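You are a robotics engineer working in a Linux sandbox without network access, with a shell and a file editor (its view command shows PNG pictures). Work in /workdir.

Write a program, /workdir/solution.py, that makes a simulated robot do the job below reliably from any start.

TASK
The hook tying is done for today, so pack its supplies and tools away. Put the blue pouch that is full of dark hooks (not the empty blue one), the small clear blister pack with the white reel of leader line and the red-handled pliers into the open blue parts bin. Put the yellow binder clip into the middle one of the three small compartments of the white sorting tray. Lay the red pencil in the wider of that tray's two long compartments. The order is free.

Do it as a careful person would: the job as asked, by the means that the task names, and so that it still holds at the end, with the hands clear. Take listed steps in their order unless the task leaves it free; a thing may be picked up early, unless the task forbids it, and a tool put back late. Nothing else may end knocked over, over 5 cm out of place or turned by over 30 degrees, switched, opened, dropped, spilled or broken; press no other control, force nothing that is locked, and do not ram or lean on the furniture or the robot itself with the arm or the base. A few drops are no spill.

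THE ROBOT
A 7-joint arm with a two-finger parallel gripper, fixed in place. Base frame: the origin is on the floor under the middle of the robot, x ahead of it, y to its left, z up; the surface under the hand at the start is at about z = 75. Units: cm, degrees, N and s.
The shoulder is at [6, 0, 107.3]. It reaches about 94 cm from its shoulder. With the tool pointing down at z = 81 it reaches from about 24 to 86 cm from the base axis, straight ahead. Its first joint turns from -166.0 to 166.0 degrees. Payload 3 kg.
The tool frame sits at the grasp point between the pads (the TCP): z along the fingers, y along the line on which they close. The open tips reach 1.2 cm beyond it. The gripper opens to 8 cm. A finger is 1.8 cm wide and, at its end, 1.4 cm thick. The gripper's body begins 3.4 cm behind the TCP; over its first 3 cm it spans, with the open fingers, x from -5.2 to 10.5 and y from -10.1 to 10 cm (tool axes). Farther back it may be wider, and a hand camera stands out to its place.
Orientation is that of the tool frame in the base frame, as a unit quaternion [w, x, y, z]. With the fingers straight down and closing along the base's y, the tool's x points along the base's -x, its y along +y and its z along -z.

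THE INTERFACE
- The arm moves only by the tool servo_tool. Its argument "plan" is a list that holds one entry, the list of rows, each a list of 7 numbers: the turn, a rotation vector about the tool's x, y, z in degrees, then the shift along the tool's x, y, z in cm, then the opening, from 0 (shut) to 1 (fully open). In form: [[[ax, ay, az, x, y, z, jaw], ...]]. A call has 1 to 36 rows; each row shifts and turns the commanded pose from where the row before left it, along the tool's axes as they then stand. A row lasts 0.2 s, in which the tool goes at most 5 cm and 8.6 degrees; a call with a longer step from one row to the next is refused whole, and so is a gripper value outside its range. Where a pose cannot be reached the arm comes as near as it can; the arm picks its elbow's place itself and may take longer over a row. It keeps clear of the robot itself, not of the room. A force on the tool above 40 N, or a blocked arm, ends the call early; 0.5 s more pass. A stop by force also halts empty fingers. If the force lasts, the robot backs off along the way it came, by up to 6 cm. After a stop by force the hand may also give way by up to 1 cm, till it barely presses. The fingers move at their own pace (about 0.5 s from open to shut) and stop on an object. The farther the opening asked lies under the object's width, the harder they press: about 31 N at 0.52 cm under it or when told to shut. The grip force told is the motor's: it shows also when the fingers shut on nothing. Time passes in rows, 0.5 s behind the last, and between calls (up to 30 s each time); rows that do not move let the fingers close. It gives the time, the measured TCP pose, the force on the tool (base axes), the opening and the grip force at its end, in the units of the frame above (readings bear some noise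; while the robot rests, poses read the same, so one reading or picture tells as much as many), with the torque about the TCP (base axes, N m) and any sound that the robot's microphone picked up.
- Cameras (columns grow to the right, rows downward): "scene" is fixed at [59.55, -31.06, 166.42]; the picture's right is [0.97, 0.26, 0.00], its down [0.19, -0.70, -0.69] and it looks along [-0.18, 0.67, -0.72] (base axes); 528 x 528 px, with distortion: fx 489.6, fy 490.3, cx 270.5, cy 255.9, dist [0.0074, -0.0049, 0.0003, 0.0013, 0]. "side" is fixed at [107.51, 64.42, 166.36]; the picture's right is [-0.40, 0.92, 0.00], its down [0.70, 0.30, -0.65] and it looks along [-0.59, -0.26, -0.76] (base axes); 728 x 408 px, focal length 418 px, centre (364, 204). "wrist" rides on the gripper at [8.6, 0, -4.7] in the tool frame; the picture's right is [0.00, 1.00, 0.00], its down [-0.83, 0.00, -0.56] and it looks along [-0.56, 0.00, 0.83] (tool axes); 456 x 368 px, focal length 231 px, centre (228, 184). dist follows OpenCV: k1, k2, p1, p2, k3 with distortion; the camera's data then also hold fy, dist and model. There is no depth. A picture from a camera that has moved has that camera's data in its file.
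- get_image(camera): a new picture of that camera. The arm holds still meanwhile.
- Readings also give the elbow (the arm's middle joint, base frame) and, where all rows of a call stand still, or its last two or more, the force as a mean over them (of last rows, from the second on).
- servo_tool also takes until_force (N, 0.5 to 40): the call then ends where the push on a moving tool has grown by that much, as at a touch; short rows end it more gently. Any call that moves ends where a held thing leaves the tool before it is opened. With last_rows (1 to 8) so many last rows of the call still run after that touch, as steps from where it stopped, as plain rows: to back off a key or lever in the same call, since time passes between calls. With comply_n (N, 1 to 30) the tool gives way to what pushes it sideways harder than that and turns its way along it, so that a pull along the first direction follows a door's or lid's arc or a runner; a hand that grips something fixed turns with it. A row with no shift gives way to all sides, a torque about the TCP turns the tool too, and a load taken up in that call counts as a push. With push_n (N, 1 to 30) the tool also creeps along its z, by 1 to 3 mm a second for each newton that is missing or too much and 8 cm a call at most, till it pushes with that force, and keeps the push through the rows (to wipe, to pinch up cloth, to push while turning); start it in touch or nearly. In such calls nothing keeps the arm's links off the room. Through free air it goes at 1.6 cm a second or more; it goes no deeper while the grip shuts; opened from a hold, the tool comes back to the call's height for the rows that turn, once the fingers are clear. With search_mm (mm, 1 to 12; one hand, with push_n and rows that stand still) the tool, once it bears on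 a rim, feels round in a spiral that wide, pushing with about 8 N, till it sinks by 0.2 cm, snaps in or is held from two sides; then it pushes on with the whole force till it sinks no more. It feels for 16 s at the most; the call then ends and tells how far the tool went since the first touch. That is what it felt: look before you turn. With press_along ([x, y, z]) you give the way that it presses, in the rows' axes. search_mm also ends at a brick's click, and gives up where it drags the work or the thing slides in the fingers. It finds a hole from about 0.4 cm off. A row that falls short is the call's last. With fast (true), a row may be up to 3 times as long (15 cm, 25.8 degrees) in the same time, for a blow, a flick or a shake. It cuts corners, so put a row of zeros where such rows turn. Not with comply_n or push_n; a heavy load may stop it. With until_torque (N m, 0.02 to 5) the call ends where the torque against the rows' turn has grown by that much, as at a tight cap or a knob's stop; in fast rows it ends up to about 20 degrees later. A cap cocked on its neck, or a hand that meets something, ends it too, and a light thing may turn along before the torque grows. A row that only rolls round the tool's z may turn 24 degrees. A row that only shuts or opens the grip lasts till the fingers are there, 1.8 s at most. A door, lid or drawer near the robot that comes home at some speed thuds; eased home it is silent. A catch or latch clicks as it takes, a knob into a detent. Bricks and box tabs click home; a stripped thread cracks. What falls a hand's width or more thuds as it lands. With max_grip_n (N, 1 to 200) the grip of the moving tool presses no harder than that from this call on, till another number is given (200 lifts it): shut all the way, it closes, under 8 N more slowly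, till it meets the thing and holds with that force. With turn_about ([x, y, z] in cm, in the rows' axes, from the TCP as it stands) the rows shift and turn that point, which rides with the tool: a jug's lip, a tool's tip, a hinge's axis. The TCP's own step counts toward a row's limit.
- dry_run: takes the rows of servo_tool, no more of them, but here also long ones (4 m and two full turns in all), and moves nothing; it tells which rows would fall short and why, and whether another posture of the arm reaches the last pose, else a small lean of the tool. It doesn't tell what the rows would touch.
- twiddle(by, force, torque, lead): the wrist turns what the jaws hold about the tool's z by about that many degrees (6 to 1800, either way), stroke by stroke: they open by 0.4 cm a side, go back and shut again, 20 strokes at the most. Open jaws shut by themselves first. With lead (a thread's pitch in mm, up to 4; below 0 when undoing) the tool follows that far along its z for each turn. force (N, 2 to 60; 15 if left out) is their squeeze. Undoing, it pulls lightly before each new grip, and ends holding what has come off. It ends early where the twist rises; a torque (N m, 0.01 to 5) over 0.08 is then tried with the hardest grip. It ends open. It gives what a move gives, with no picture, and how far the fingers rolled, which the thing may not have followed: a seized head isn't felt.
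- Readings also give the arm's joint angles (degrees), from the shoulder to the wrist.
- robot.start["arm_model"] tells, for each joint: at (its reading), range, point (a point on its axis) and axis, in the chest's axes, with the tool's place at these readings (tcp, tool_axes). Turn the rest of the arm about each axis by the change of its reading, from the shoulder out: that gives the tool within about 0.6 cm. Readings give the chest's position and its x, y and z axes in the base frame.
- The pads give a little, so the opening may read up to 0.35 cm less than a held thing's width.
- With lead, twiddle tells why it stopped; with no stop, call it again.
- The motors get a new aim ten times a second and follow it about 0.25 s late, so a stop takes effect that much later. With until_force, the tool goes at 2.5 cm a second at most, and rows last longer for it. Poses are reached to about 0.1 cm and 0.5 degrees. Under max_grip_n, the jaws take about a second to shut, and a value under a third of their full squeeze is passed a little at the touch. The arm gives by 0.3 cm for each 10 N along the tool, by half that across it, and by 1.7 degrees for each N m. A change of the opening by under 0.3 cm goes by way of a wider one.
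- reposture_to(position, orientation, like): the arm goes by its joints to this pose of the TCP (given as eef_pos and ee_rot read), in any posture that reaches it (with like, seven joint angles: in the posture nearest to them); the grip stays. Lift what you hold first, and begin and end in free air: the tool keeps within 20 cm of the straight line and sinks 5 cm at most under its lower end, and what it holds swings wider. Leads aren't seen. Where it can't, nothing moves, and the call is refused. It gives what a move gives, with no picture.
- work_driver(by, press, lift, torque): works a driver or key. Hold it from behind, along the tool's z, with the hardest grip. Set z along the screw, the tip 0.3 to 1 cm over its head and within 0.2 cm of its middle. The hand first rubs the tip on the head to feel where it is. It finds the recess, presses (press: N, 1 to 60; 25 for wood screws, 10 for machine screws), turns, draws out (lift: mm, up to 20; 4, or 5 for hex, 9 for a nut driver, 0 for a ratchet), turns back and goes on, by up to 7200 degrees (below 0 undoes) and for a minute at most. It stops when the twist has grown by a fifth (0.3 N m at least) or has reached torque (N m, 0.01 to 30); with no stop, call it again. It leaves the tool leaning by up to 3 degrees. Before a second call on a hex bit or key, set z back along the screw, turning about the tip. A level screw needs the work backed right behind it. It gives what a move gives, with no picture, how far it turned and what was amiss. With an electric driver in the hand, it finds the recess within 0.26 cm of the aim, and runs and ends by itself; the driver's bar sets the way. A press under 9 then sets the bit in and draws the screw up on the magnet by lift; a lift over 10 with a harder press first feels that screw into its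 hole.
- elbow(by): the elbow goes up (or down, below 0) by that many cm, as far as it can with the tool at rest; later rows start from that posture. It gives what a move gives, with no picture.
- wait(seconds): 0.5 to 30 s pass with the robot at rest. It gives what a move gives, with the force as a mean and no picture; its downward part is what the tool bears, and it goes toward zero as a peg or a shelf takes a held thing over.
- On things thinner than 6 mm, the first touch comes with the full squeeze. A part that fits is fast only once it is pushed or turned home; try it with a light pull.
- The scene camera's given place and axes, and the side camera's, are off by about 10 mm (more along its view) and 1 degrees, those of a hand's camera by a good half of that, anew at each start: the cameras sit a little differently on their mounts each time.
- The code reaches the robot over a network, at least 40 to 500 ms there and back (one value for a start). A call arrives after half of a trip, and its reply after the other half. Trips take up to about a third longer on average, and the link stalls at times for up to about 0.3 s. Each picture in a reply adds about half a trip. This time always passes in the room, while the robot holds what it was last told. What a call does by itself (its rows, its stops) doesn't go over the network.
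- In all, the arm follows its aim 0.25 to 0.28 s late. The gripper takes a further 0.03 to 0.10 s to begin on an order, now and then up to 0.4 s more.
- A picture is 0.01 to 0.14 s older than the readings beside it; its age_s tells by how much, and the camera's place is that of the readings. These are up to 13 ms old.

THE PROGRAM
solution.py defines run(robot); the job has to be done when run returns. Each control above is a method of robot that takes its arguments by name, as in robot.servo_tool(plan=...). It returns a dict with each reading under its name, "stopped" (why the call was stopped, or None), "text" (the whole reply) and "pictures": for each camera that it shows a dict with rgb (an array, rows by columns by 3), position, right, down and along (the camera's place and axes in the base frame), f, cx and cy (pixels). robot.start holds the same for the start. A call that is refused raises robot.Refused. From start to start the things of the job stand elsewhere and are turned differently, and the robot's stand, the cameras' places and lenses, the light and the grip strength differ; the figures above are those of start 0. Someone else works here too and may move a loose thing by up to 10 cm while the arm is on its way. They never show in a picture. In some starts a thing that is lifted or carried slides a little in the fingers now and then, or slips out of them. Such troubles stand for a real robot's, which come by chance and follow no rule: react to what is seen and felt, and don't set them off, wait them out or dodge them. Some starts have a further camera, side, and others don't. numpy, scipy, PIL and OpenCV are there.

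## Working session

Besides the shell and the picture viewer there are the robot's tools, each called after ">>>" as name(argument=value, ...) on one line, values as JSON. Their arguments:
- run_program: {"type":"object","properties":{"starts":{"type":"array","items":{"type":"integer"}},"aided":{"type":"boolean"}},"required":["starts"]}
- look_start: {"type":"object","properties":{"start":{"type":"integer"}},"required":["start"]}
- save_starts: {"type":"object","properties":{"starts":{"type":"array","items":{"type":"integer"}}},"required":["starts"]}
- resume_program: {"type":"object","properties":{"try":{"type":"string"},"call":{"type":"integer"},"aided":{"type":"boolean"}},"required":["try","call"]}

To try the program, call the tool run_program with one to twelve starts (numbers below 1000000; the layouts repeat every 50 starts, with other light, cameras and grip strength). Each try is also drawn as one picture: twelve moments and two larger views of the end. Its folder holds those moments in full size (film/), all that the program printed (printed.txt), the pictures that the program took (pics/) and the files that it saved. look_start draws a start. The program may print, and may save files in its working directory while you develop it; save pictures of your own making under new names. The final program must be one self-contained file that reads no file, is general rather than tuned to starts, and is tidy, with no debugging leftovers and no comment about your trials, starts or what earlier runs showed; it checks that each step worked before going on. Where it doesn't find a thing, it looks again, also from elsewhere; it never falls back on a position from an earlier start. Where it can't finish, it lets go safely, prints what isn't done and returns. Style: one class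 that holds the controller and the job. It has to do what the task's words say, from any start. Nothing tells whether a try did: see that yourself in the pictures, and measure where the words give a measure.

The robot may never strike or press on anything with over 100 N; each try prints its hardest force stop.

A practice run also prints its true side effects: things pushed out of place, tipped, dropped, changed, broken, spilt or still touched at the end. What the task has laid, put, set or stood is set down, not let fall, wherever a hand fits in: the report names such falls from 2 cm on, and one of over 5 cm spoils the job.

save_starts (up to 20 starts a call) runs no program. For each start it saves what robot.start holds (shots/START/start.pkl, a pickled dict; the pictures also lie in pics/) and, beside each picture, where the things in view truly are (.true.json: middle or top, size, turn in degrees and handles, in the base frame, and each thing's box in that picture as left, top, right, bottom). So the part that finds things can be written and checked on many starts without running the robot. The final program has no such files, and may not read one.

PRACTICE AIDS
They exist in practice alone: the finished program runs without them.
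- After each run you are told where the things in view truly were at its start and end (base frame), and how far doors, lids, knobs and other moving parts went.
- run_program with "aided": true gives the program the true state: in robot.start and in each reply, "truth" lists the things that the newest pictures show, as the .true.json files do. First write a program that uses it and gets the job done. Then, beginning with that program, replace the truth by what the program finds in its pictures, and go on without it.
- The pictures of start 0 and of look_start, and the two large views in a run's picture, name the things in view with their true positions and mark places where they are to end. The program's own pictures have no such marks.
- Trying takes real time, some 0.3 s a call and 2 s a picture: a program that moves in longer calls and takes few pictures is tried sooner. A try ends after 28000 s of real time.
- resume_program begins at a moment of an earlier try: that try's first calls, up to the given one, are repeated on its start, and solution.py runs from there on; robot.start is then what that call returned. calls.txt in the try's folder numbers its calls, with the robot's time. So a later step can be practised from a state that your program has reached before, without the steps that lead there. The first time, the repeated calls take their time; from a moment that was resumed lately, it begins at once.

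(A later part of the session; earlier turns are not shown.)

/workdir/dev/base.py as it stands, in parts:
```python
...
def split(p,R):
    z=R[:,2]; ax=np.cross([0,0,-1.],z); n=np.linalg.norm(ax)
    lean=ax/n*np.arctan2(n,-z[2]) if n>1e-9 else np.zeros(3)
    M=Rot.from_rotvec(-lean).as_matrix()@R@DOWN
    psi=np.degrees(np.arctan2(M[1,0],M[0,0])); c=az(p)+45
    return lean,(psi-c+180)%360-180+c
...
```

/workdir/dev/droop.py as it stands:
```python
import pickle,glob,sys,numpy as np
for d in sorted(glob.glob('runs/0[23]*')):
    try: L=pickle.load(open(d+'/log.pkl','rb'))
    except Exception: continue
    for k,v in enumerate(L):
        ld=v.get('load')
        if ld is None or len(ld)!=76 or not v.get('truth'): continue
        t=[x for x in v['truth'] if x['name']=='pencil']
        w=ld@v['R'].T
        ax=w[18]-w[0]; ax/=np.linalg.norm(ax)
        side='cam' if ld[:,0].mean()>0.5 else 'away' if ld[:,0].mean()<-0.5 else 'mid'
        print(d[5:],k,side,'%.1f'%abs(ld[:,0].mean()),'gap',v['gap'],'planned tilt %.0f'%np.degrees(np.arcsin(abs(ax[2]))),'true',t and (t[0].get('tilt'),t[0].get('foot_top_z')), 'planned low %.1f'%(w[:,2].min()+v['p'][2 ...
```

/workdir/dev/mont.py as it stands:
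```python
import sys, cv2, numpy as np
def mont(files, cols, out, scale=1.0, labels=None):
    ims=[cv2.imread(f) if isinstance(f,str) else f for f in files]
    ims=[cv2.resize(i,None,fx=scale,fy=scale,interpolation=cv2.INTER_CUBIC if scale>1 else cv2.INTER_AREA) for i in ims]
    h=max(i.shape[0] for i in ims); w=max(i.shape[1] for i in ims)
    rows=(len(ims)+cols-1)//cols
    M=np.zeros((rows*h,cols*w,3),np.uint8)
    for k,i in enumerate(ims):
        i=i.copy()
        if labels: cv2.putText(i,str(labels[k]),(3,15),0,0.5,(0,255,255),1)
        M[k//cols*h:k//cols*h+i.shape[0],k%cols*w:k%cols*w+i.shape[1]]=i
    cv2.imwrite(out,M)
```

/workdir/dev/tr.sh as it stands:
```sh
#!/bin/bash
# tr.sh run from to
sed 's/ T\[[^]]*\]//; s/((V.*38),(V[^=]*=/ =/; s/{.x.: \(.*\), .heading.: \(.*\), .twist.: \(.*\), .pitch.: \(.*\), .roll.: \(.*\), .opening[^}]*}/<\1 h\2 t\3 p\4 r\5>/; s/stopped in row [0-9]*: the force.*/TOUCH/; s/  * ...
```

>>> run_program(starts=[63,71,72,73,75,76,77,79,82,83,84,130], aided=true)

```text
start 63: the program ran to its end; ended at 323 s after 133 calls; force stops 0; side effects: none; picture: runs/033_start63/film.png
truly, at the start (base frame, cm): hook pouch middle [57.5, 53.2, 76.0]; blue bin top [75.9, 9.6, 75.4], turned -68.0 degrees; leader line pack middle [29.6, 44.7, 76.0], turned -147.0 degrees; binder clip middle [44.8, 46.1, 75.4], turned 159.0 degrees; rig tray top [11.1, 61.3, 75.4], turned -147.0 degrees; pliers middle [33.0, 27.4, 75.8], turned -30.0 degrees; pencil middle [77.4, 46.4, 75.4], turned 79.0 degrees; rig tray top [14.3, 56.3, 75.4], turned -147.0 degrees; sorting tray middle [13.2, 58.1, 76.7], turned -147.0 degrees; clip jaw middle [45.7, 45.7, 75.9], turned to -0.0 degrees (shut 0.0, open 24.0)
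truly, at the end (base frame, cm): hook pouch middle [70.8, 10.9, 78.5]; blue bin top [75.9, 9.6, 75.4], turned -68.0 degrees; leader line pack middle [74.3, 7.0, 77.8], turned -156.0 degrees; binder clip middle [11.1, 61.2, 75.8], turned 122.0 degrees; rig tray top [11.1, 61.3, 75.4], turned -147.0 degrees; pliers middle [75.7, 8.9, 76.2], turned 22.0 degrees; pencil middle [14.9, 56.9, 75.8], turned -146.0 degrees; rig tray top [14.3, 56.3, 75.4], turned -147.0 degrees; sorting tray middle [13.1, 58.1, 76.7], turned -147.0 degrees; clip jaw middle [11.6, 60.4, 76.3], turned to -0.0 degrees (shut 0.0, open 24.0)
truly, parts that move: clip jaw turns from 0 (shut) to 24 (open) degrees: -0 at the start, -0 to -0 on the way, -0 at the end
Everything is put away.

start 71: the program ran to its end; ended at 345 s after 151 calls; force stops 0; side effects: none; picture: runs/033_start71/film.png
truly, at the start (base frame, cm): hook pouch middle [54.0, 56.8, 76.0]; blue bin top [75.7, 25.6, 75.4], turned -134.0 degrees; leader line pack middle [28.4, 55.7, 76.0], turned 110.0 degrees; binder clip middle [22.5, 67.0, 75.4], turned 101.0 degrees; rig tray top [-0.2, 61.3, 75.4], turned -61.0 degrees; pliers middle [40.8, 34.3, 75.8], turned 175.0 degrees; pencil middle [67.2, 45.4, 75.4], turned 73.0 degrees; rig tray top [5.0, 64.2, 75.4], turned -61.0 degrees; sorting tray middle [3.2, 63.1, 76.7], turned -61.0 degrees
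truly, at the end (base frame, cm): hook pouch middle [73.9, 27.3, 80.4]; blue bin top [75.7, 25.6, 75.4], turned -134.0 degrees; leader line pack middle [72.9, 26.7, 77.9], turned -44.0 degrees; binder clip middle [-0.4, 61.0, 75.8], turned -150.0 degrees; rig tray top [-0.1, 61.2, 75.4], turned -61.0 degrees; pliers middle [75.9, 26.6, 76.2], turned 137.0 degrees; pencil middle [5.3, 64.0, 75.8], turned 120.0 degrees; rig tray top [5.0, 64.1, 75.4], turned -61.0 degrees; clip jaw middle [0.5, 61.5, 76.3], turned to -0.0 degrees (shut 0.0, open 24.0); sorting tray middle [3.2, 63.1, 76.7], turned -61.0 degrees
truly, parts that move: clip jaw turns from 0 (shut) to 24 (open) degrees: -0 at the start, -0 to -0 on the way, -0 at the end
Trouble: stopped in row 8: the held thing left the tool; the commanded pose is now the measured one
Everything is put away.

start 72: the program ran to its end; ended at 302 s after 135 calls; force stops 0; side effects: none; picture: runs/033_start72/film.png
truly, at the start (base frame, cm): hook pouch middle [54.0, 56.8, 76.0]; leader line pack middle [29.1, 45.3, 76.0], turned 23.0 degrees; binder clip middle [39.9, 42.7, 75.4], turned -30.0 degrees; rig tray top [8.0, 58.9, 75.4], turned -96.0 degrees; pliers middle [47.1, 24.1, 75.8], turned 62.0 degrees; pencil middle [68.3, 46.1, 75.5], turned 13.0 degrees; rig tray top [13.9, 58.3, 75.4], turned -96.0 degrees; clip jaw middle [39.0, 43.2, 75.9], turned to -0.0 degrees (shut 0.0, open 24.0); parts bin middle [69.8, 14.0, 81.2], turned 31.0 degrees
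truly, at the end (base frame, cm): hook pouch middle [71.5, 11.4, 80.4]; leader line pack middle [69.8, 11.2, 77.8], turned -59.0 degrees; binder clip middle [7.6, 58.9, 75.8], turned 175.0 degrees; rig tray top [8.0, 58.9, 75.4], turned -96.0 degrees; pliers middle [71.1, 13.6, 76.2], turned 115.0 degrees; pencil middle [13.9, 59.1, 75.8], turned -95.0 degrees; rig tray top [13.9, 58.3, 75.4], turned -96.0 degrees; sorting tray middle [11.8, 58.5, 76.7], turned -96.0 degrees; clip jaw middle [8.6, 58.8, 76.3], turned to -0.0 degrees (shut 0.0, open 24.0)
truly, parts that move: clip jaw turns from 0 (shut) to 24 (open) degrees: -0 at the start, -0 to -0 on the way, -0 at the end
Everything is put away.

start 73: the program ran to its end; ended at 351 s after 144 calls; force stops 0; side effects: none; picture: runs/033_start73/film.png
truly, at the start (base frame, cm): hook pouch middle [78.3, 6.9, 76.0]; blue bin top [56.5, -33.6, 75.4], turned -35.0 degrees; leader line pack middle [42.2, 25.6, 76.0], turned 106.0 degrees; binder clip middle [42.7, -4.8, 75.4], turned -23.0 degrees; rig tray top [46.1, 47.8, 75.4], turned -107.0 degrees; pliers middle [54.7, -2.4, 75.8], turned -92.0 degrees; pencil middle [85.2, -14.4, 75.4], turned -86.0 degrees; rig tray top [51.7, 46.1, 75.4], turned -107.0 degrees; clip jaw middle [41.7, -4.4, 75.9], turned to -0.0 degrees (shut 0.0, open 24.0)
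truly, at the end (base frame, cm): hook pouch middle [55.5, -35.2, 80.0]; blue bin top [56.5, -33.6, 75.4], turned -35.0 degrees; leader line pack middle [55.0, -35.3, 77.8], turned -125.0 degrees; binder clip middle [45.7, 47.9, 75.8], turned 162.0 degrees; rig tray top [46.1, 47.8, 75.4], turned -107.0 degrees; pliers middle [56.8, -34.2, 76.2], turned 55.0 degrees; pencil middle [51.7, 47.0, 75.8], turned -108.0 degrees; rig tray top [51.7, 46.1, 75.4], turned -107.0 degrees; clip jaw middle [46.7, 47.6, 76.3], turned to -0.0 degrees (shut 0.0, open 24.0); sorting tray middle [49.7, 46.7, 76.7], turned -107.0 degrees
truly, parts that move: clip jaw turns from 0 (shut) to 24 (open) degrees: -0 at the start, -0 to -0 on the way, -0 at the end
Trouble: the pliers did not stay in place
Everything is put away.

start 75: the program ran to its end; ended at 377 s after 152 calls; force stops 0; side effects: none; picture: runs/033_start75/film.png
truly, at the start (base frame, cm): hook pouch middle [50.5, 60.3, 76.0]; blue bin top [70.1, 18.9, 75.4], turned 89.0 degrees; leader line pack middle [35.8, 49.7, 76.0], turned -42.0 degrees; binder clip middle [9.2, 46.4, 75.4], turned 115.0 degrees; rig tray top [0.2, 75.8, 75.4], turned 163.0 degrees; pliers middle [34.6, 24.2, 75.8], turned 125.0 degrees; pencil middle [67.5, 45.6, 75.4], turned 138.0 degrees; rig tray top [-1.5, 70.1, 75.4], turned 163.0 degrees; clip jaw middle [9.6, 45.5, 75.9], turned to -0.0 degrees (shut 0.0, open 24.0)
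truly, at the end (base frame, cm): hook pouch middle [73.1, 19.5, 80.1]; blue bin top [70.1, 18.9, 75.4], turned 89.0 degrees; leader line pack middle [72.9, 17.9, 77.9], turned 180.0 degrees; binder clip middle [0.1, 75.9, 75.8], turned 74.0 degrees; rig tray top [0.2, 75.8, 75.4], turned 163.0 degrees; pliers middle [70.7, 18.2, 76.2], turned -1.0 degrees; pencil middle [-2.3, 70.4, 75.8], turned -17.0 degrees; rig tray top [-1.5, 70.1, 75.4], turned 163.0 degrees; sorting tray middle [-0.9, 72.1, 76.7], turned 163.0 degrees; clip jaw middle [-0.2, 74.9, 76.3], turned to -0.0 degrees (shut 0.0, open 24.0)
truly, parts that move: clip jaw turns from 0 (shut) to 24 (open) degrees: -0 at the start, -0 to -0 on the way, -0 at the end
Trouble: stopped in row 16: the held thing left the tool; the commanded pose is now the measured one
Everything is put away.

start 76: the program ran to its end; ended at 305 s after 132 calls; force stops 0; side effects: none; picture: runs/033_start76/film.png
truly, at the start (base frame, cm): hook pouch middle [57.5, 53.2, 76.0]; blue bin top [69.1, 25.1, 75.4], turned -44.0 degrees; leader line pack middle [43.1, 36.1, 76.0], turned 45.0 degrees; binder clip middle [33.3, 35.1, 75.4], turned 125.0 degrees; rig tray top [12.1, 64.7, 75.4], turned 113.0 degrees; pliers middle [34.6, 23.3, 75.8], turned -62.0 degrees; pencil middle [60.9, 39.0, 75.5], turned -151.0 degrees; rig tray top [6.6, 62.4, 75.4], turned 113.0 degrees; clip jaw middle [33.9, 34.3, 75.9], turned to -0.0 degrees (shut 0.0, open 24.0); parts bin middle [69.1, 25.1, 81.2], turned -44.0 degrees
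truly, at the end (base frame, cm): hook pouch middle [67.3, 24.0, 79.9]; blue bin top [69.1, 25.1, 75.4], turned -44.0 degrees; leader line pack middle [68.2, 22.5, 77.8], turned 46.0 degrees; binder clip middle [12.0, 65.5, 75.8], turned 113.0 degrees; rig tray top [12.2, 64.7, 75.4], turned 113.0 degrees; pliers middle [68.2, 25.3, 76.2], turned -134.0 degrees; pencil middle [7.1, 62.3, 75.8], turned 112.0 degrees; rig tray top [6.7, 62.4, 75.4], turned 113.0 degrees; sorting tray middle [8.7, 63.3, 76.7], turned 113.0 degrees; clip jaw middle [12.4, 64.5, 76.3], turned to -0.0 degrees (shut 0.0, open 24.0)
truly, parts that move: clip jaw turns from 0 (shut) to 24 (open) degrees: -0 at the start, -0 to -0 on the way, -0 at the end
Everything is put away.

start 77: the program ran to its end; ended at 367 s after 140 calls; force stops 0; side effects: none; picture: runs/033_start77/film.png
truly, at the start (base frame, cm): hook pouch middle [57.5, 60.3, 76.0]; leader line pack middle [33.1, 57.8, 76.0], turned -77.0 degrees; binder clip middle [35.0, 34.3, 75.4], turned -162.0 degrees; rig tray top [12.8, 61.5, 75.4], turned 48.0 degrees; pliers middle [57.8, 25.1, 75.8], turned 2.0 degrees; pencil middle [64.1, 39.1, 75.4], turned 131.0 degrees; rig tray top [8.4, 65.4, 75.4], turned 48.0 degrees; sorting tray middle [10.0, 64.0, 76.7], turned 48.0 degrees; clip jaw middle [35.9, 34.6, 75.9], turned to -0.0 degrees (shut 0.0, open 24.0)
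truly, at the end (base frame, cm): hook pouch middle [82.8, 12.9, 79.8]; leader line pack middle [82.4, 11.3, 77.9], turned 174.0 degrees; binder clip middle [12.8, 61.5, 75.8], turned 138.0 degrees; rig tray top [12.8, 61.5, 75.4], turned 48.0 degrees; pliers middle [80.2, 11.9, 76.2], turned -5.0 degrees; pencil middle [9.1, 65.9, 75.8], turned -132.0 degrees; rig tray top [8.4, 65.4, 75.4], turned 48.0 degrees; clip jaw middle [13.6, 60.9, 76.3], turned to -0.0 degrees (shut 0.0, open 24.0); sorting tray middle [10.0, 64.0, 76.7], turned 48.0 degrees
truly, parts that move: clip jaw turns from 0 (shut) to 24 (open) degrees: -0 at the start, -0 to -0 on the way, -0 at the end
Trouble: the pack did not stay in place
Everything is put away.

start 79: the program ran to its end; ended at 314 s after 135 calls; force stops 0; side effects: none; picture: runs/033_start79/film.png
truly, at the start (base frame, cm): hook pouch middle [54.0, 56.7, 76.0]; blue bin top [71.0, 8.8, 75.4], turned 139.0 degrees; leader line pack middle [23.4, 57.5, 76.0], turned -140.0 degrees; binder clip middle [25.2, 43.4, 75.4], turned 138.0 degrees; rig tray top [-1.6, 66.6, 75.4], turned -48.0 degrees; pliers middle [45.3, 31.4, 75.8], turned 132.0 degrees; pencil middle [73.4, 39.0, 75.4], turned -4.0 degrees; rig tray top [2.9, 70.6, 75.4], turned -48.0 degrees; clip jaw middle [26.0, 42.7, 75.9], turned to -0.0 degrees (shut 0.0, open 24.0)
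truly, at the end (base frame, cm): hook pouch middle [73.0, 11.6, 80.2]; leader line pack middle [73.9, 9.8, 77.9], turned -129.0 degrees; binder clip middle [-1.1, 66.8, 75.8], turned 132.0 degrees; rig tray top [-1.3, 66.9, 75.4], turned -48.0 degrees; pliers middle [71.9, 8.6, 76.2], turned 49.0 degrees; pencil middle [2.6, 71.2, 75.8], turned -49.0 degrees; rig tray top [3.1, 70.8, 75.4], turned -48.0 degrees; clip jaw middle [-0.5, 66.0, 76.3], turned to -0.0 degrees (shut 0.0, open 24.0); sorting tray middle [1.5, 69.4, 76.7], turned -48.0 degrees
truly, parts that move: clip jaw turns from 0 (shut) to 24 (open) degrees: -0 at the start, -0 to -0 on the way, -0 at the end
Everything is put away.

start 82: the program ran to its end; ended at 374 s after 138 calls; force stops 0; side effects: none; picture: runs/033_start82/film.png
truly, at the start (base frame, cm): hook pouch middle [54.0, 56.8, 76.0]; leader line pack middle [39.2, 45.5, 76.0], turned -141.0 degrees; binder clip middle [25.9, 51.3, 75.4], turned -34.0 degrees; rig tray top [2.8, 62.9, 75.4], turned -44.0 degrees; pliers middle [56.1, 30.6, 75.8], turned 14.0 degrees; pencil middle [72.0, 48.6, 75.4], turned -133.0 degrees; rig tray top [7.0, 67.1, 75.4], turned -44.0 degrees; clip jaw middle [25.1, 51.9, 75.9], turned to -0.0 degrees (shut 0.0, open 24.0)
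truly, at the end (base frame, cm): hook pouch middle [64.8, 10.7, 80.2]; leader line pack middle [66.0, 9.3, 77.8], turned -139.0 degrees; binder clip middle [2.8, 63.3, 75.8], turned 133.0 degrees; rig tray top [3.0, 63.0, 75.4], turned -44.0 degrees; pliers middle [67.0, 10.9, 76.2], turned 40.0 degrees; pencil middle [7.1, 66.8, 75.8], turned 136.0 degrees; rig tray top [7.1, 67.3, 75.4], turned -44.0 degrees; clip jaw middle [3.4, 62.6, 76.3], turned to -0.0 degrees (shut 0.0, open 24.0); sorting tray middle [5.6, 65.8, 76.7], turned -44.0 degrees
truly, parts that move: clip jaw turns from 0 (shut) to 24 (open) degrees: -0 at the start, -0 to -0 on the way, -0 at the end
Trouble: the pliers did not stay in place
Everything is put away.

start 83: the program ran to its end; ended at 359 s after 143 calls; force stops 0; side effects: none; picture: runs/033_start83/film.png
truly, at the start (base frame, cm): hook pouch middle [54.0, 56.8, 76.0]; blue bin top [79.8, 14.0, 75.4], turned -152.0 degrees; leader line pack middle [42.8, 43.9, 76.0], turned 20.0 degrees; binder clip middle [23.9, 42.9, 75.4], turned -109.0 degrees; rig tray top [16.3, 54.6, 75.4], turned 48.0 degrees; pliers middle [34.8, 30.0, 75.8], turned -19.0 degrees; pencil middle [74.7, 41.6, 75.4], turned 176.0 degrees; rig tray top [11.8, 58.6, 75.4], turned 48.0 degrees
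truly, at the end (base frame, cm): hook pouch middle [78.7, 15.7, 80.4]; leader line pack middle [77.2, 15.7, 77.9], turned -62.0 degrees; binder clip middle [16.5, 54.4, 75.8], turned 137.0 degrees; rig tray top [16.3, 54.6, 75.4], turned 48.0 degrees; pliers middle [80.3, 14.9, 76.2], turned 117.0 degrees; pencil middle [12.1, 58.6, 75.8], turned 48.0 degrees; rig tray top [11.8, 58.6, 75.4], turned 48.0 degrees; clip jaw middle [17.2, 53.7, 76.3], turned to -0.0 degrees (shut 0.0, open 24.0); sorting tray middle [13.4, 57.1, 76.7], turned 48.0 degrees
truly, parts that move: clip jaw turns from 0 (shut) to 24 (open) degrees: -0 at the start, -0 to -0 on the way, -0 at the end
Trouble: the pliers did not stay in place
Everything is put away.

start 84: the program ran to its end; ended at 331 s after 129 calls; force stops 0; side effects: none; picture: runs/033_start84/film.png
truly, at the start (base frame, cm): hook pouch middle [46.9, 56.8, 76.0]; blue bin top [68.0, 9.4, 75.4], turned -177.0 degrees; leader line pack middle [36.4, 40.8, 76.0], turned -115.0 degrees; binder clip middle [25.4, 34.5, 75.4], turned 178.0 degrees; rig tray top [5.8, 59.7, 75.4], turned 66.0 degrees; pliers middle [31.8, 24.9, 75.8], turned 52.0 degrees; pencil middle [59.0, 38.8, 75.4], turned -66.0 degrees; rig tray top [0.4, 62.1, 75.4], turned 66.0 degrees; clip jaw middle [26.4, 34.5, 75.9], turned to -0.0 degrees (shut 0.0, open 24.0)
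truly, at the end (base frame, cm): hook pouch middle [70.6, 11.3, 78.5]; blue bin top [68.0, 9.4, 75.4], turned -177.0 degrees; leader line pack middle [65.8, 12.1, 77.8], turned 91.0 degrees; binder clip middle [6.0, 59.9, 75.8], turned 156.0 degrees; rig tray top [5.9, 59.8, 75.4], turned 66.0 degrees; pliers middle [68.8, 9.9, 76.2], turned 93.0 degrees; pencil middle [0.5, 61.8, 75.8], turned 67.0 degrees; rig tray top [0.5, 62.2, 75.4], turned 66.0 degrees; clip jaw middle [7.0, 59.5, 76.3], turned to -0.0 degrees (shut 0.0, open 24.0); sorting tray middle [2.4, 61.3, 76.7], turned 66.0 degrees
truly, parts that move: clip jaw turns from 0 (shut) to 24 (open) degrees: -0 at the start, -0 to -0 on the way, -0 at the end
Everything is put away.

start 130: the program ran to its end; ended at 388 s after 157 calls; force stops 0; side effects: none; picture: runs/033_start130/film.png
truly, at the start (base frame, cm): hook pouch middle [78.3, 6.9, 76.0]; blue bin top [61.0, -32.6, 75.4], turned 42.0 degrees; leader line pack middle [59.8, 3.7, 76.0], turned -30.0 degrees; binder clip middle [41.8, 13.1, 75.4], turned -116.0 degrees; rig tray top [55.2, 44.1, 75.4], turned 98.0 degrees; pliers middle [43.1, -5.2, 75.8], turned 59.0 degrees; pencil middle [76.5, -35.5, 75.4], turned 91.0 degrees; rig tray top [49.3, 43.3, 75.4], turned 98.0 degrees; clip jaw middle [42.2, 14.0, 75.9], turned to -0.0 degrees (shut 0.0, open 24.0); sorting tray middle [51.4, 43.6, 76.7], turned 98.0 degrees
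truly, at the end (base frame, cm): hook pouch middle [63.1, -33.8, 79.9]; blue bin top [61.0, -32.6, 75.4], turned 42.0 degrees; leader line pack middle [61.4, -35.3, 77.8], turned -48.0 degrees; binder clip middle [55.6, 44.0, 75.8], turned -83.0 degrees; rig tray top [55.2, 44.2, 75.4], turned 98.0 degrees; pliers middle [60.5, -33.4, 76.2], turned -48.0 degrees; pencil middle [49.8, 43.1, 75.8], turned 99.0 degrees; rig tray top [49.4, 43.3, 75.4], turned 98.0 degrees; sorting tray middle [51.5, 43.6, 76.7], turned 98.0 degrees; clip jaw middle [55.4, 45.0, 76.3], turned to -0.0 degrees (shut 0.0, open 24.0)
truly, parts that move: clip jaw turns from 0 (shut) to 24 (open) degrees: -0 at the start, -0 to -0 on the way, -0 at the end
Trouble: the pliers did not stay in place
Trouble: a finger landed on something beside the pliers
Everything is put away.
```

```bash
cd /workdir && W=150 dev/tr.sh 033_start130 | awk '/> find\(pliers/{f=1} f{print} /shows_inside\(pliers/{exit}' | grep -v "fit_bin\|choose_place" | head -70; python3 dev/droop.py | grep ^033 | cut -c1-120; cat dev/ends.py | head -20; python3 dev/ends.py 4 "033*"
```

```text
> find(pliers)
 #35 t103 p[46.45, -4.34, 92.25] g7.98 F[-0.4, -0.9, 0.1] q[-10, 9, 6, 129, -5, 76, -4] 
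 match(pliers,V17,[42.17 -4.86 75. 63. ],14) = (0.90,[42.48 -4.75 75. 59.14])
find = True
> choose_grip(pliers)
choose_grip = <-1.5 h0 t0 p10 r0>
> pick(pliers,<-1.5 h0 t0 p10 r0>)
 #37 t108 p[41.66, -5.86, 85.32] g7.98 F[0.3, -0.5, 0.2] q[-13, -2, 4, 159, -19, 27, -48] 
 #39 t112 p[41.73, -5.9, 79.88] g7.98 F[0.1, 0.2, 0.3] q[-13, 9, 2, 157, -31, 18, -39] 
! pick RuntimeError('the pliers did not stay in place')
> recover(pliers)
 #41 t115 p[41.74, -5.76, 85.97] g7.98 F[-0.2, 0.7, 0.9] q[-13, -3, 5, 159, -18, 28, -49] 
> find(bin)
 #42 t118 p[62.99, -28.6, 102.34] g7.98 F[-1.1, 0.6, 0.2] q[-19, 22, 1, 96, -34, 73, -62] 
 match(bin,V20,[ 60.96 -32.56 74.94 41.82],14) = (1.00,[ 60.94 -32.56 75. 41.94])
find = True
> find(pliers)
 #44 t122 p[46.71, -3.92, 92.31] g7.98 F[0.2, 0.8, -0.5] q[-9, 8, 6, 129, -7, 75, -7] 
 match(pliers,V21,[42.5 -4.71 75.19 59.06],14) = (0.77,[ 44.21 -11.58 75. 21.52])
 #46 t131 p[44.26, -11.51, 95.73] g7.98 F[-0.4, 0.0, -0.8] q[-14, -4, 1, 139, -8, 65, -17] 
 match(pliers,V22,[ 44.21 -11.58 75. 21.52],14) = (0.78,[ 44.29 -11.57 75. 21.79])
find = True
> choose_grip(pliers)
choose_grip = <-0.3 h0 t0 p10 r0>
> pick(pliers,<-0.3 h0 t0 p10 r0>)
 #48 t140 p[44.12, -11.61, 85.38] g7.98 F[-0.1, -0.2, -0.4] q[-14, 3, 0, 150, -10, 34, -28] 
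 #50 t143 p[43.95, -11.88, 79.88] g7.98 F[0.3, 0.0, -0.3] q[-14, 13, -2, 150, -12, 25, -25] 
 #52 t146 p[43.94, -11.86, 77.47] g7.98 F[-1.2, 0.6, 0.6] q[-14, 17, -2, 149, -13, 21, -24] 
 #53 t148 p[43.93, -11.79, 77.17] g7.98 F[0.4, -0.3, 0.8] q[-14, 18, -2, 149, -13, 21, -23] TOUCH
 #54 t149 p[43.87, -11.81, 77.41] g7.98 F[-0.1, 0.2, -0.4] q[-14, 17, -2, 149, -13, 21, -23] 
 #55 t151 p[43.85, -11.75, 77.65] g4.44 F[-3.0, 2.0, 8.5] q[-13, 17, -3, 149, -14, 21, -22] 
 #56 t153 p[43.87, -11.68, 77.9] g5.44 F[-2.5, 3.5, 7.9] q[-13, 16, -3, 150, -14, 21, -22] 
 #57 t154 p[43.81, -11.74, 77.87] g5.47 F[-0.1, 0.5, 0.7] q[-14, 16, -3, 149, -14, 21, -23] TOUCH
! pick RuntimeError('a finger landed on something beside the pliers')
> recover(pliers)
 #58 t156 p[43.87, -11.89, 83.99] g5.47 F[0.7, 1.3, 1.3] q[-14, 5, -1, 151, -10, 31, -27] 
> find(bin)
 #59 t160 p[64.97, -31.02, 102.25] g8.00 F[1.0, -0.4, -0.5] q[-16, 43, -6, 60, -17, 101, -42] 
 match(bin,V25,[ 60.94 -32.56 75. 41.94],14) = (1.00,[ 60.98 -32.59 75. 41.92])
find = True
> find(pliers)
 #61 t163 p[48.3, -11.84, 92.38] g8.00 F[0.7, 0.5, -0.1] q[-9, 13, -3, 122, -6, 77, -9] 
 match(pliers,V26,[ 44.13 -11.82 75.44 20.09],14) = (0.90,[ 45.03 -12.95 75. 24.26])
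find = True
> choose_grip(pliers)
choose_grip = <-1.5 h0 t0 p10 r0>
> pick(pliers,<-1.5 h0 t0 p10 r0>)
 #63 t168 p[43.55, -13.43, 85.37] g8.00 F[-0.1, 0.7, -0.4] q[-12, 3, -5, 151, -11, 33, -32] 
 #65 t171 p[43.78, -13.49, 79.83] g8.00 F[-0.7, 0.3, -0.6] q[-12, 13, -5, 149, -12, 24, -30] 
 #67 t174 p[43.7, -13.38, 77.49] g8.00 F[-0.4, 0.4, -0.6] q[-12, 18, -6, 149, -13, 21, -29] 
 #68 t176 p[43.7, -13.52, 76.55] g8.00 F[-0.2, -1.1, -0.2] q[-12, 19, -6, 148, -13, 19, -29] 
 #69 t177 p[43.7, -13.51, 76.66] g8.00 F[-0.3, 0.5, 0.2] q[-12, 19, -6, 148, -13, 20, -29] 
 #70 t179 p[43.7, -13.49, 76.66] g5.17 F[0.0, 0.9, 0.0] q[-12, 19, -6, 148, -13, 20, -29] 
 #71 t181 p[43.68, -13.5, 78.64] g5.17 F[-0.3, 0.0, -1.2] q[-12, 16, -6, 149, -13, 22, -29] 
 #72 t183 p[43.69, -13.49, 84.65] g5.17 F[-0.4, 0.3, -1.9] q[-12, 5, -5, 150, -11, 32, -31] 
> deliver(pliers,<-1.5 h0 t0 p10 r0>)
 #73 t187 p[60.19, -31.84, 98.72] g5.17 F[0.1, -0.6, -2.2] q[-20, 24, -13, 96, 8, 69, 12] 
 #75 t195 p[60.18, -31.8, 84.6] g5.17 F[-0.9, 0.7, -1.8] q[-21, 35, -11, 100, 12, 54, 9] 
 #76 t196 p[60.18, -31.8, 84.62] g6.38 F[0.5, 0.4, 0.6] q[-21, 35, -11, 100, 12, 54, 9] 
 #77 t199 p[60.05, -31.85, 98.62] g6.38 F[0.1, -0.4, 1.2] q[-20, 24, -13, 97, 8, 69, 12] 
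> lies_in_place(pliers)
 #78 t202 p[61.67, -36.84, 100.14] g7.98 F[-0.3, -0.7, 0.6] q[-33, 46, -12, 59, 27, 103, 34] 
 match(bin,V30,[ 60.98 -32.59 75. 41.92],12) = (1.00,[ 60.98 -32.56 74.96 41.89])
 shows_inside(pliers,V30) = True
033_start130 50 cam 4.6 gap 0.56 planned tilt 9 true (22, [91.1, 94.6]) planned low 91.3
033_start63 41 away 5.9 gap 0.52 planned tilt 9 true (25, [89.2, 94.5]) planned low 91.1
033_start71 45 cam 5.9 gap 0.63 planned tilt 12 true (12, [90.2, 94.6]) planned low 90.5
033_start72 41 cam 6.0 gap 0.56 planned tilt 12 true (23, [90.2, 94.9]) planned low 90.6
033_start73 46 cam 5.9 gap 0.55 planned tilt 9 true (20, [91.0, 94.5]) planned low 91.1
033_start75 46 cam 6.0 gap 0.65 planned tilt 12 true (167, [91.4, 94.9]) planned low 90.5
033_start76 41 cam 5.9 gap 0.6 planned tilt 9 true (41, [90.8, 94.6]) planned low 91.0
033_start77 46 cam 6.0 gap 0.57 planned tilt 12 true (26, [89.5, 95.0]) planned low 90.3
033_start79 44 cam 6.0 gap 0.67 planned tilt 12 true (13, [90.6, 94.9]) planned low 90.6
033_start82 45 cam 6.0 gap 0.61 planned tilt 12 true (19, [88.8, 94.7]) planned low 90.3
033_start83 46 cam 6.0 gap 0.58 planned tilt 12 true (12, [90.6, 94.9]) planned low 90.7
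033_start84 41 cam 6.0 gap 0.59 planned tilt 12 true (12, [90.4, 94.8]) planned low 90.6
import sys,glob,cv2; sys.path.insert(0,'/workdir/dev')
from mont import mont
ims=[];labs=[]
for d in sum([sorted(glob.glob('/workdir/runs/'+a)) for a in sys.argv[2:]],[]):
    im=cv2.imread(d+'/film.png')[600:,:640]
    on=im.max((0,2))>0; ims.append(cv2.resize(im[:,120:520],(400,400))); labs.append(d.split('/')[-1])
mont(ims,int(sys.argv[1]),'/workdir/dev/a.png',scale=1.0,labels=labs)
```

View /workdir/dev/a.png

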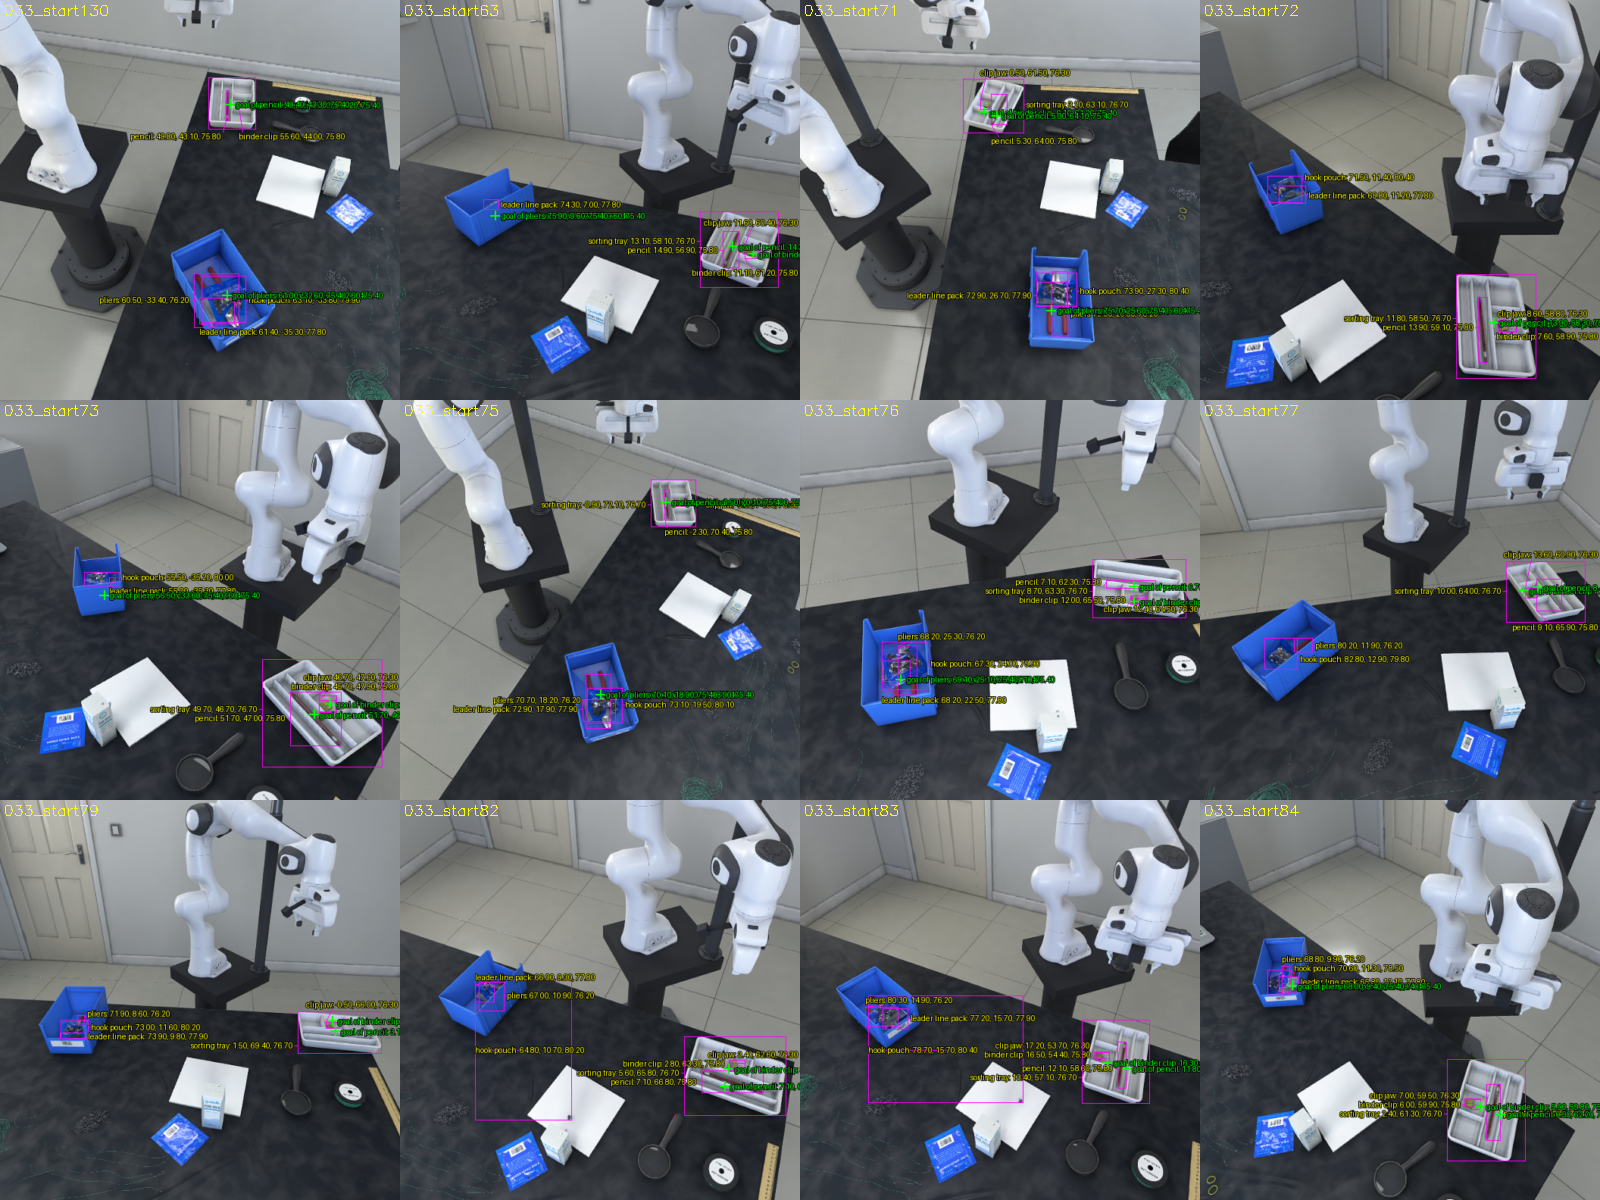

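```bash
cd /workdir && ls runs/033_start82/film; python3 - <<'E'
import cv2,glob,numpy as np
rows=[]
for s in (82,83):
    fs=sorted(glob.glob('runs/033_start%d/film/*'%s))
    ims=[cv2.imread(f) for f in (fs[0],fs[-1])]
    print(ims[0].shape)
    rows.append(np.hstack([cv2.resize(i[300:500,120:340],None,fx=3,fy=3,interpolation=cv2.INTER_CUBIC) for i in ims]))
cv2.imwrite('dev/a.png',np.vstack(rows))
E
grep -n "find(pouch" -A22 runs/033_start82/trace.txt | grep -n "match(pouch\|deliver\|#" | tail -14 | cut -c1-110
```

```text
00_0s.png
01_19s.png
02_42s.png
03_80s.png
04_103s.png
05_128s.png
06_164s.png
07_196s.png
08_234s.png
09_282s.png
10_334s.png
11_374s.png
(400, 640, 3)
(400, 640, 3)
27:107-  match(pouch,V31,[54.57 55.8  75.    2.57],14) = (0.84,[54.56 55.84 75.    0.3 ])
33:113-  #81 t227 p[54.56, 56.03, 85.27] g7.99 F[-0.1, 0.3, -0.7] T[0.0, 0.01, 0.0] q[34, 47, 19, 84, -23, 44,
34:114-  #83 t231 p[54.64, 56.01, 79.62] g7.99 F[-0.2, 0.2, -0.1] T[-0.03, 0.05, 0.0] q[35, 53, 17, 82, -25, 4
35:115-  #85 t233 p[54.61, 56.08, 77.24] g7.99 F[-0.4, 0.3, 0.8] T[-0.01, 0.01, 0.0] q[35, 56, 17, 81, -26, 38
36:116-  #86 t235 p[54.67, 56.11, 77.19] g7.98 F[0.5, -0.2, 1.9] T[0.06, 0.06, 0.02] q[35, 56, 17, 81, -26, 38
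37:117-  #87 t237 p[54.69, 56.1, 77.16] g7.98 F[-0.9, -0.4, 2.9] T[0.07, 0.08, 0.03] q[35, 56, 17, 81, -26, 38
38:118-  #88 t242 p[54.6, 56.14, 77.19] g2.39 F[-0.7, -0.2, 5.4] T[-0.01, 0.05, -0.03] q[35, 56, 17, 81, -26, 
39:119-  #89 t244 p[54.59, 56.09, 78.89] g1.53 F[-0.2, 0.4, 0.1] T[0.04, -0.02, 0.06] q[35, 54, 17, 82, -26, 3
40:120-  #90 t247 p[54.61, 56.06, 84.86] g1.25 F[-0.1, -0.4, -0.2] T[0.0, -0.02, 0.0] q[33, 48, 19, 84, -25, 4
41:121-> deliver(pouch,{'x': 0, 'heading': 210, 'twist': 0, 'pitch': 8, 'roll': 0, 'opening': 8.0, 'blocked': 
43:123-  #92 t253 p[65.06, 10.39, 97.06] g0.80 F[0.1, -0.2, -0.8] T[0.03, 0.0, 0.0] q[8, 13, 3, 117, -10, 45, 
44:124-  #94 t262 p[65.03, 10.46, 81.72] g0.80 F[-0.4, -0.1, 0.8] T[0.01, 0.01, 0.04] q[10, 30, 0, 118, -14, 2
45:125-  #95 t263 p[65.04, 10.45, 81.73] g4.80 F[-0.6, -0.1, -0.1] T[-0.01, 0.0, 0.01] q[10, 30, 0, 118, -14, 
46:126-  #96 t266 p[65.05, 10.44, 97.15] g4.80 F[0.5, 0.3, -0.9] T[0.01, -0.02, -0.02] q[8, 13, 3, 117, -10, 4
```

View /workdir/dev/a.png

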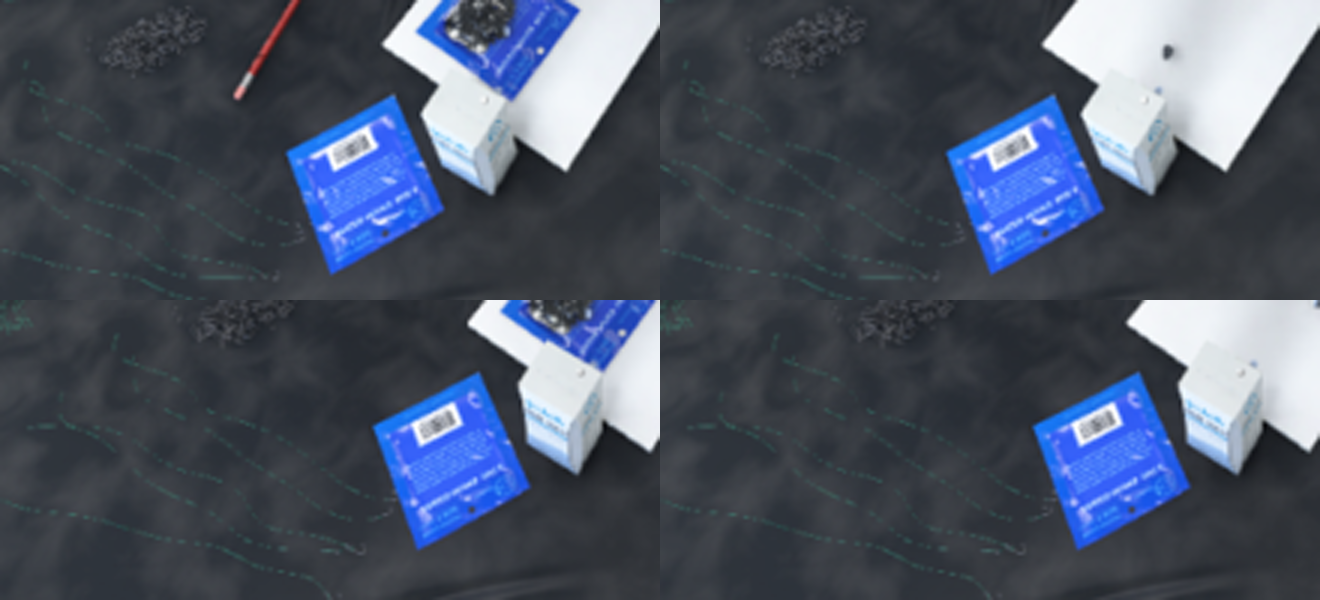

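```bash
cd /workdir && cat > dev/crumb.py <<'E'
import glob,cv2,numpy as np,pickle,sys,re
# size of the magenta boxes is not needed: use the last logged views that show the foam board
sys.path.insert(0,'/workdir/dev')
from mont import mont
ims=[];labs=[]
for d in sum([sorted(glob.glob('/workdir/runs/'+a)) for a in sys.argv[1:]],[]):
    im=cv2.imread(sorted(glob.glob(d+'/film/*'))[-1])
    w=((im.min(2)>175)).astype(np.uint8); w=cv2.morphologyEx(w,cv2.MORPH_OPEN,np.ones((9,9),np.uint8))
    first=cv2.imread(sorted(glob.glob(d+'/film/*'))[0]).astype(int)
    blue=((first[...,0]-first[...,2])>70)&(im.min(2)>150)
    blue=cv2.morphologyEx(blue.astype(np.uint8),cv2.MORPH_OPEN,np.ones((3,3),np.uint8))
    if not blue.any(): continue
    ys,xs=np.nonzero(blue); y,x=int(np.median(ys)),int(np.median(xs))
    p=cv2.copyMakeBorder(im,50,50,50,50,cv2.BORDER_CONSTANT)[y:y+100,x:x+100]
    ims.append(cv2.resize(p,None,fx=1.5,fy=1.5)); labs.append(d.split('/')[-1].replace('start',''))
mont(ims,10,'/workdir/dev/a.png',scale=1.0,labels=labs)
E
python3 dev/crumb.py "020*" "022*" "027*" "028*" "031*" "032*" "033*"
```

```text
Traceback (most recent call last):
  File "/workdir/dev/crumb.py", line 7, in <module>
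    im=cv2.imread(sorted(glob.glob(d+'/film/*'))[-1])
                  ~~~~~~~~~~~~~~~~~~~~~~~~~~~~~~^^^^
IndexError: list index out of range
```

View /workdir/dev/a.png

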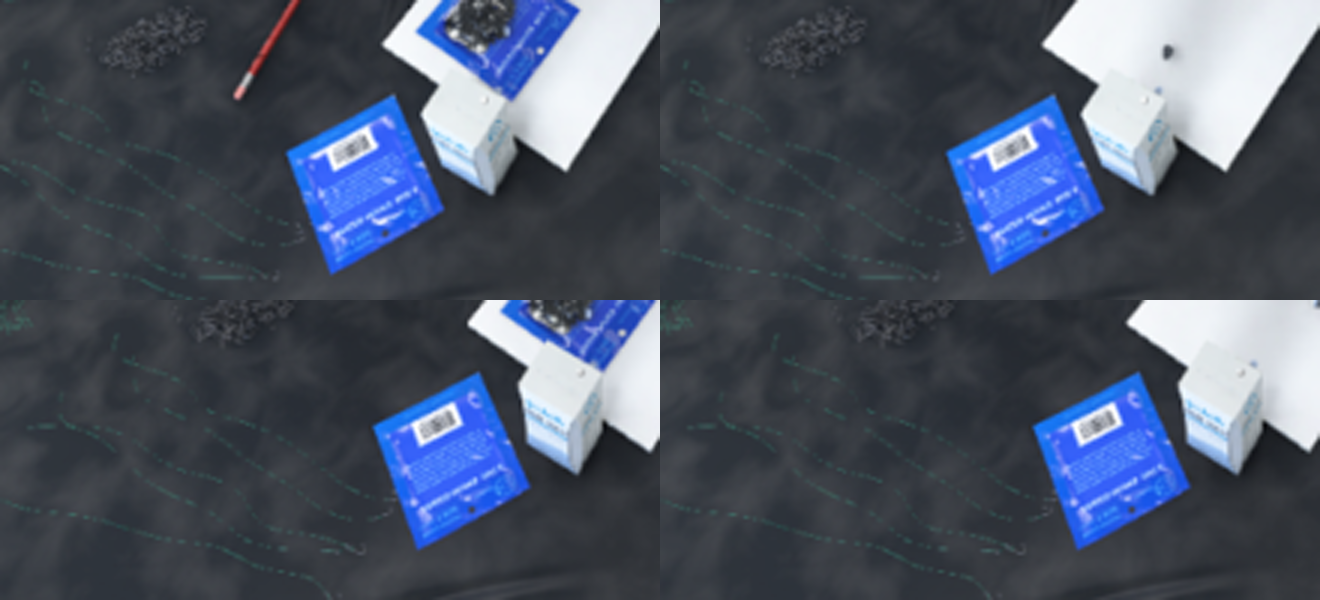

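```bash
cd /workdir && sed -i "s|^    im=cv2.imread(sorted|    if not glob.glob(d+'/film/*'): continue\n    im=cv2.imread(sorted|" dev/crumb.py && python3 dev/crumb.py "020*" "022*" "027*" "028*" "031*" "032*" "033*"
```

```text
(no output)
```

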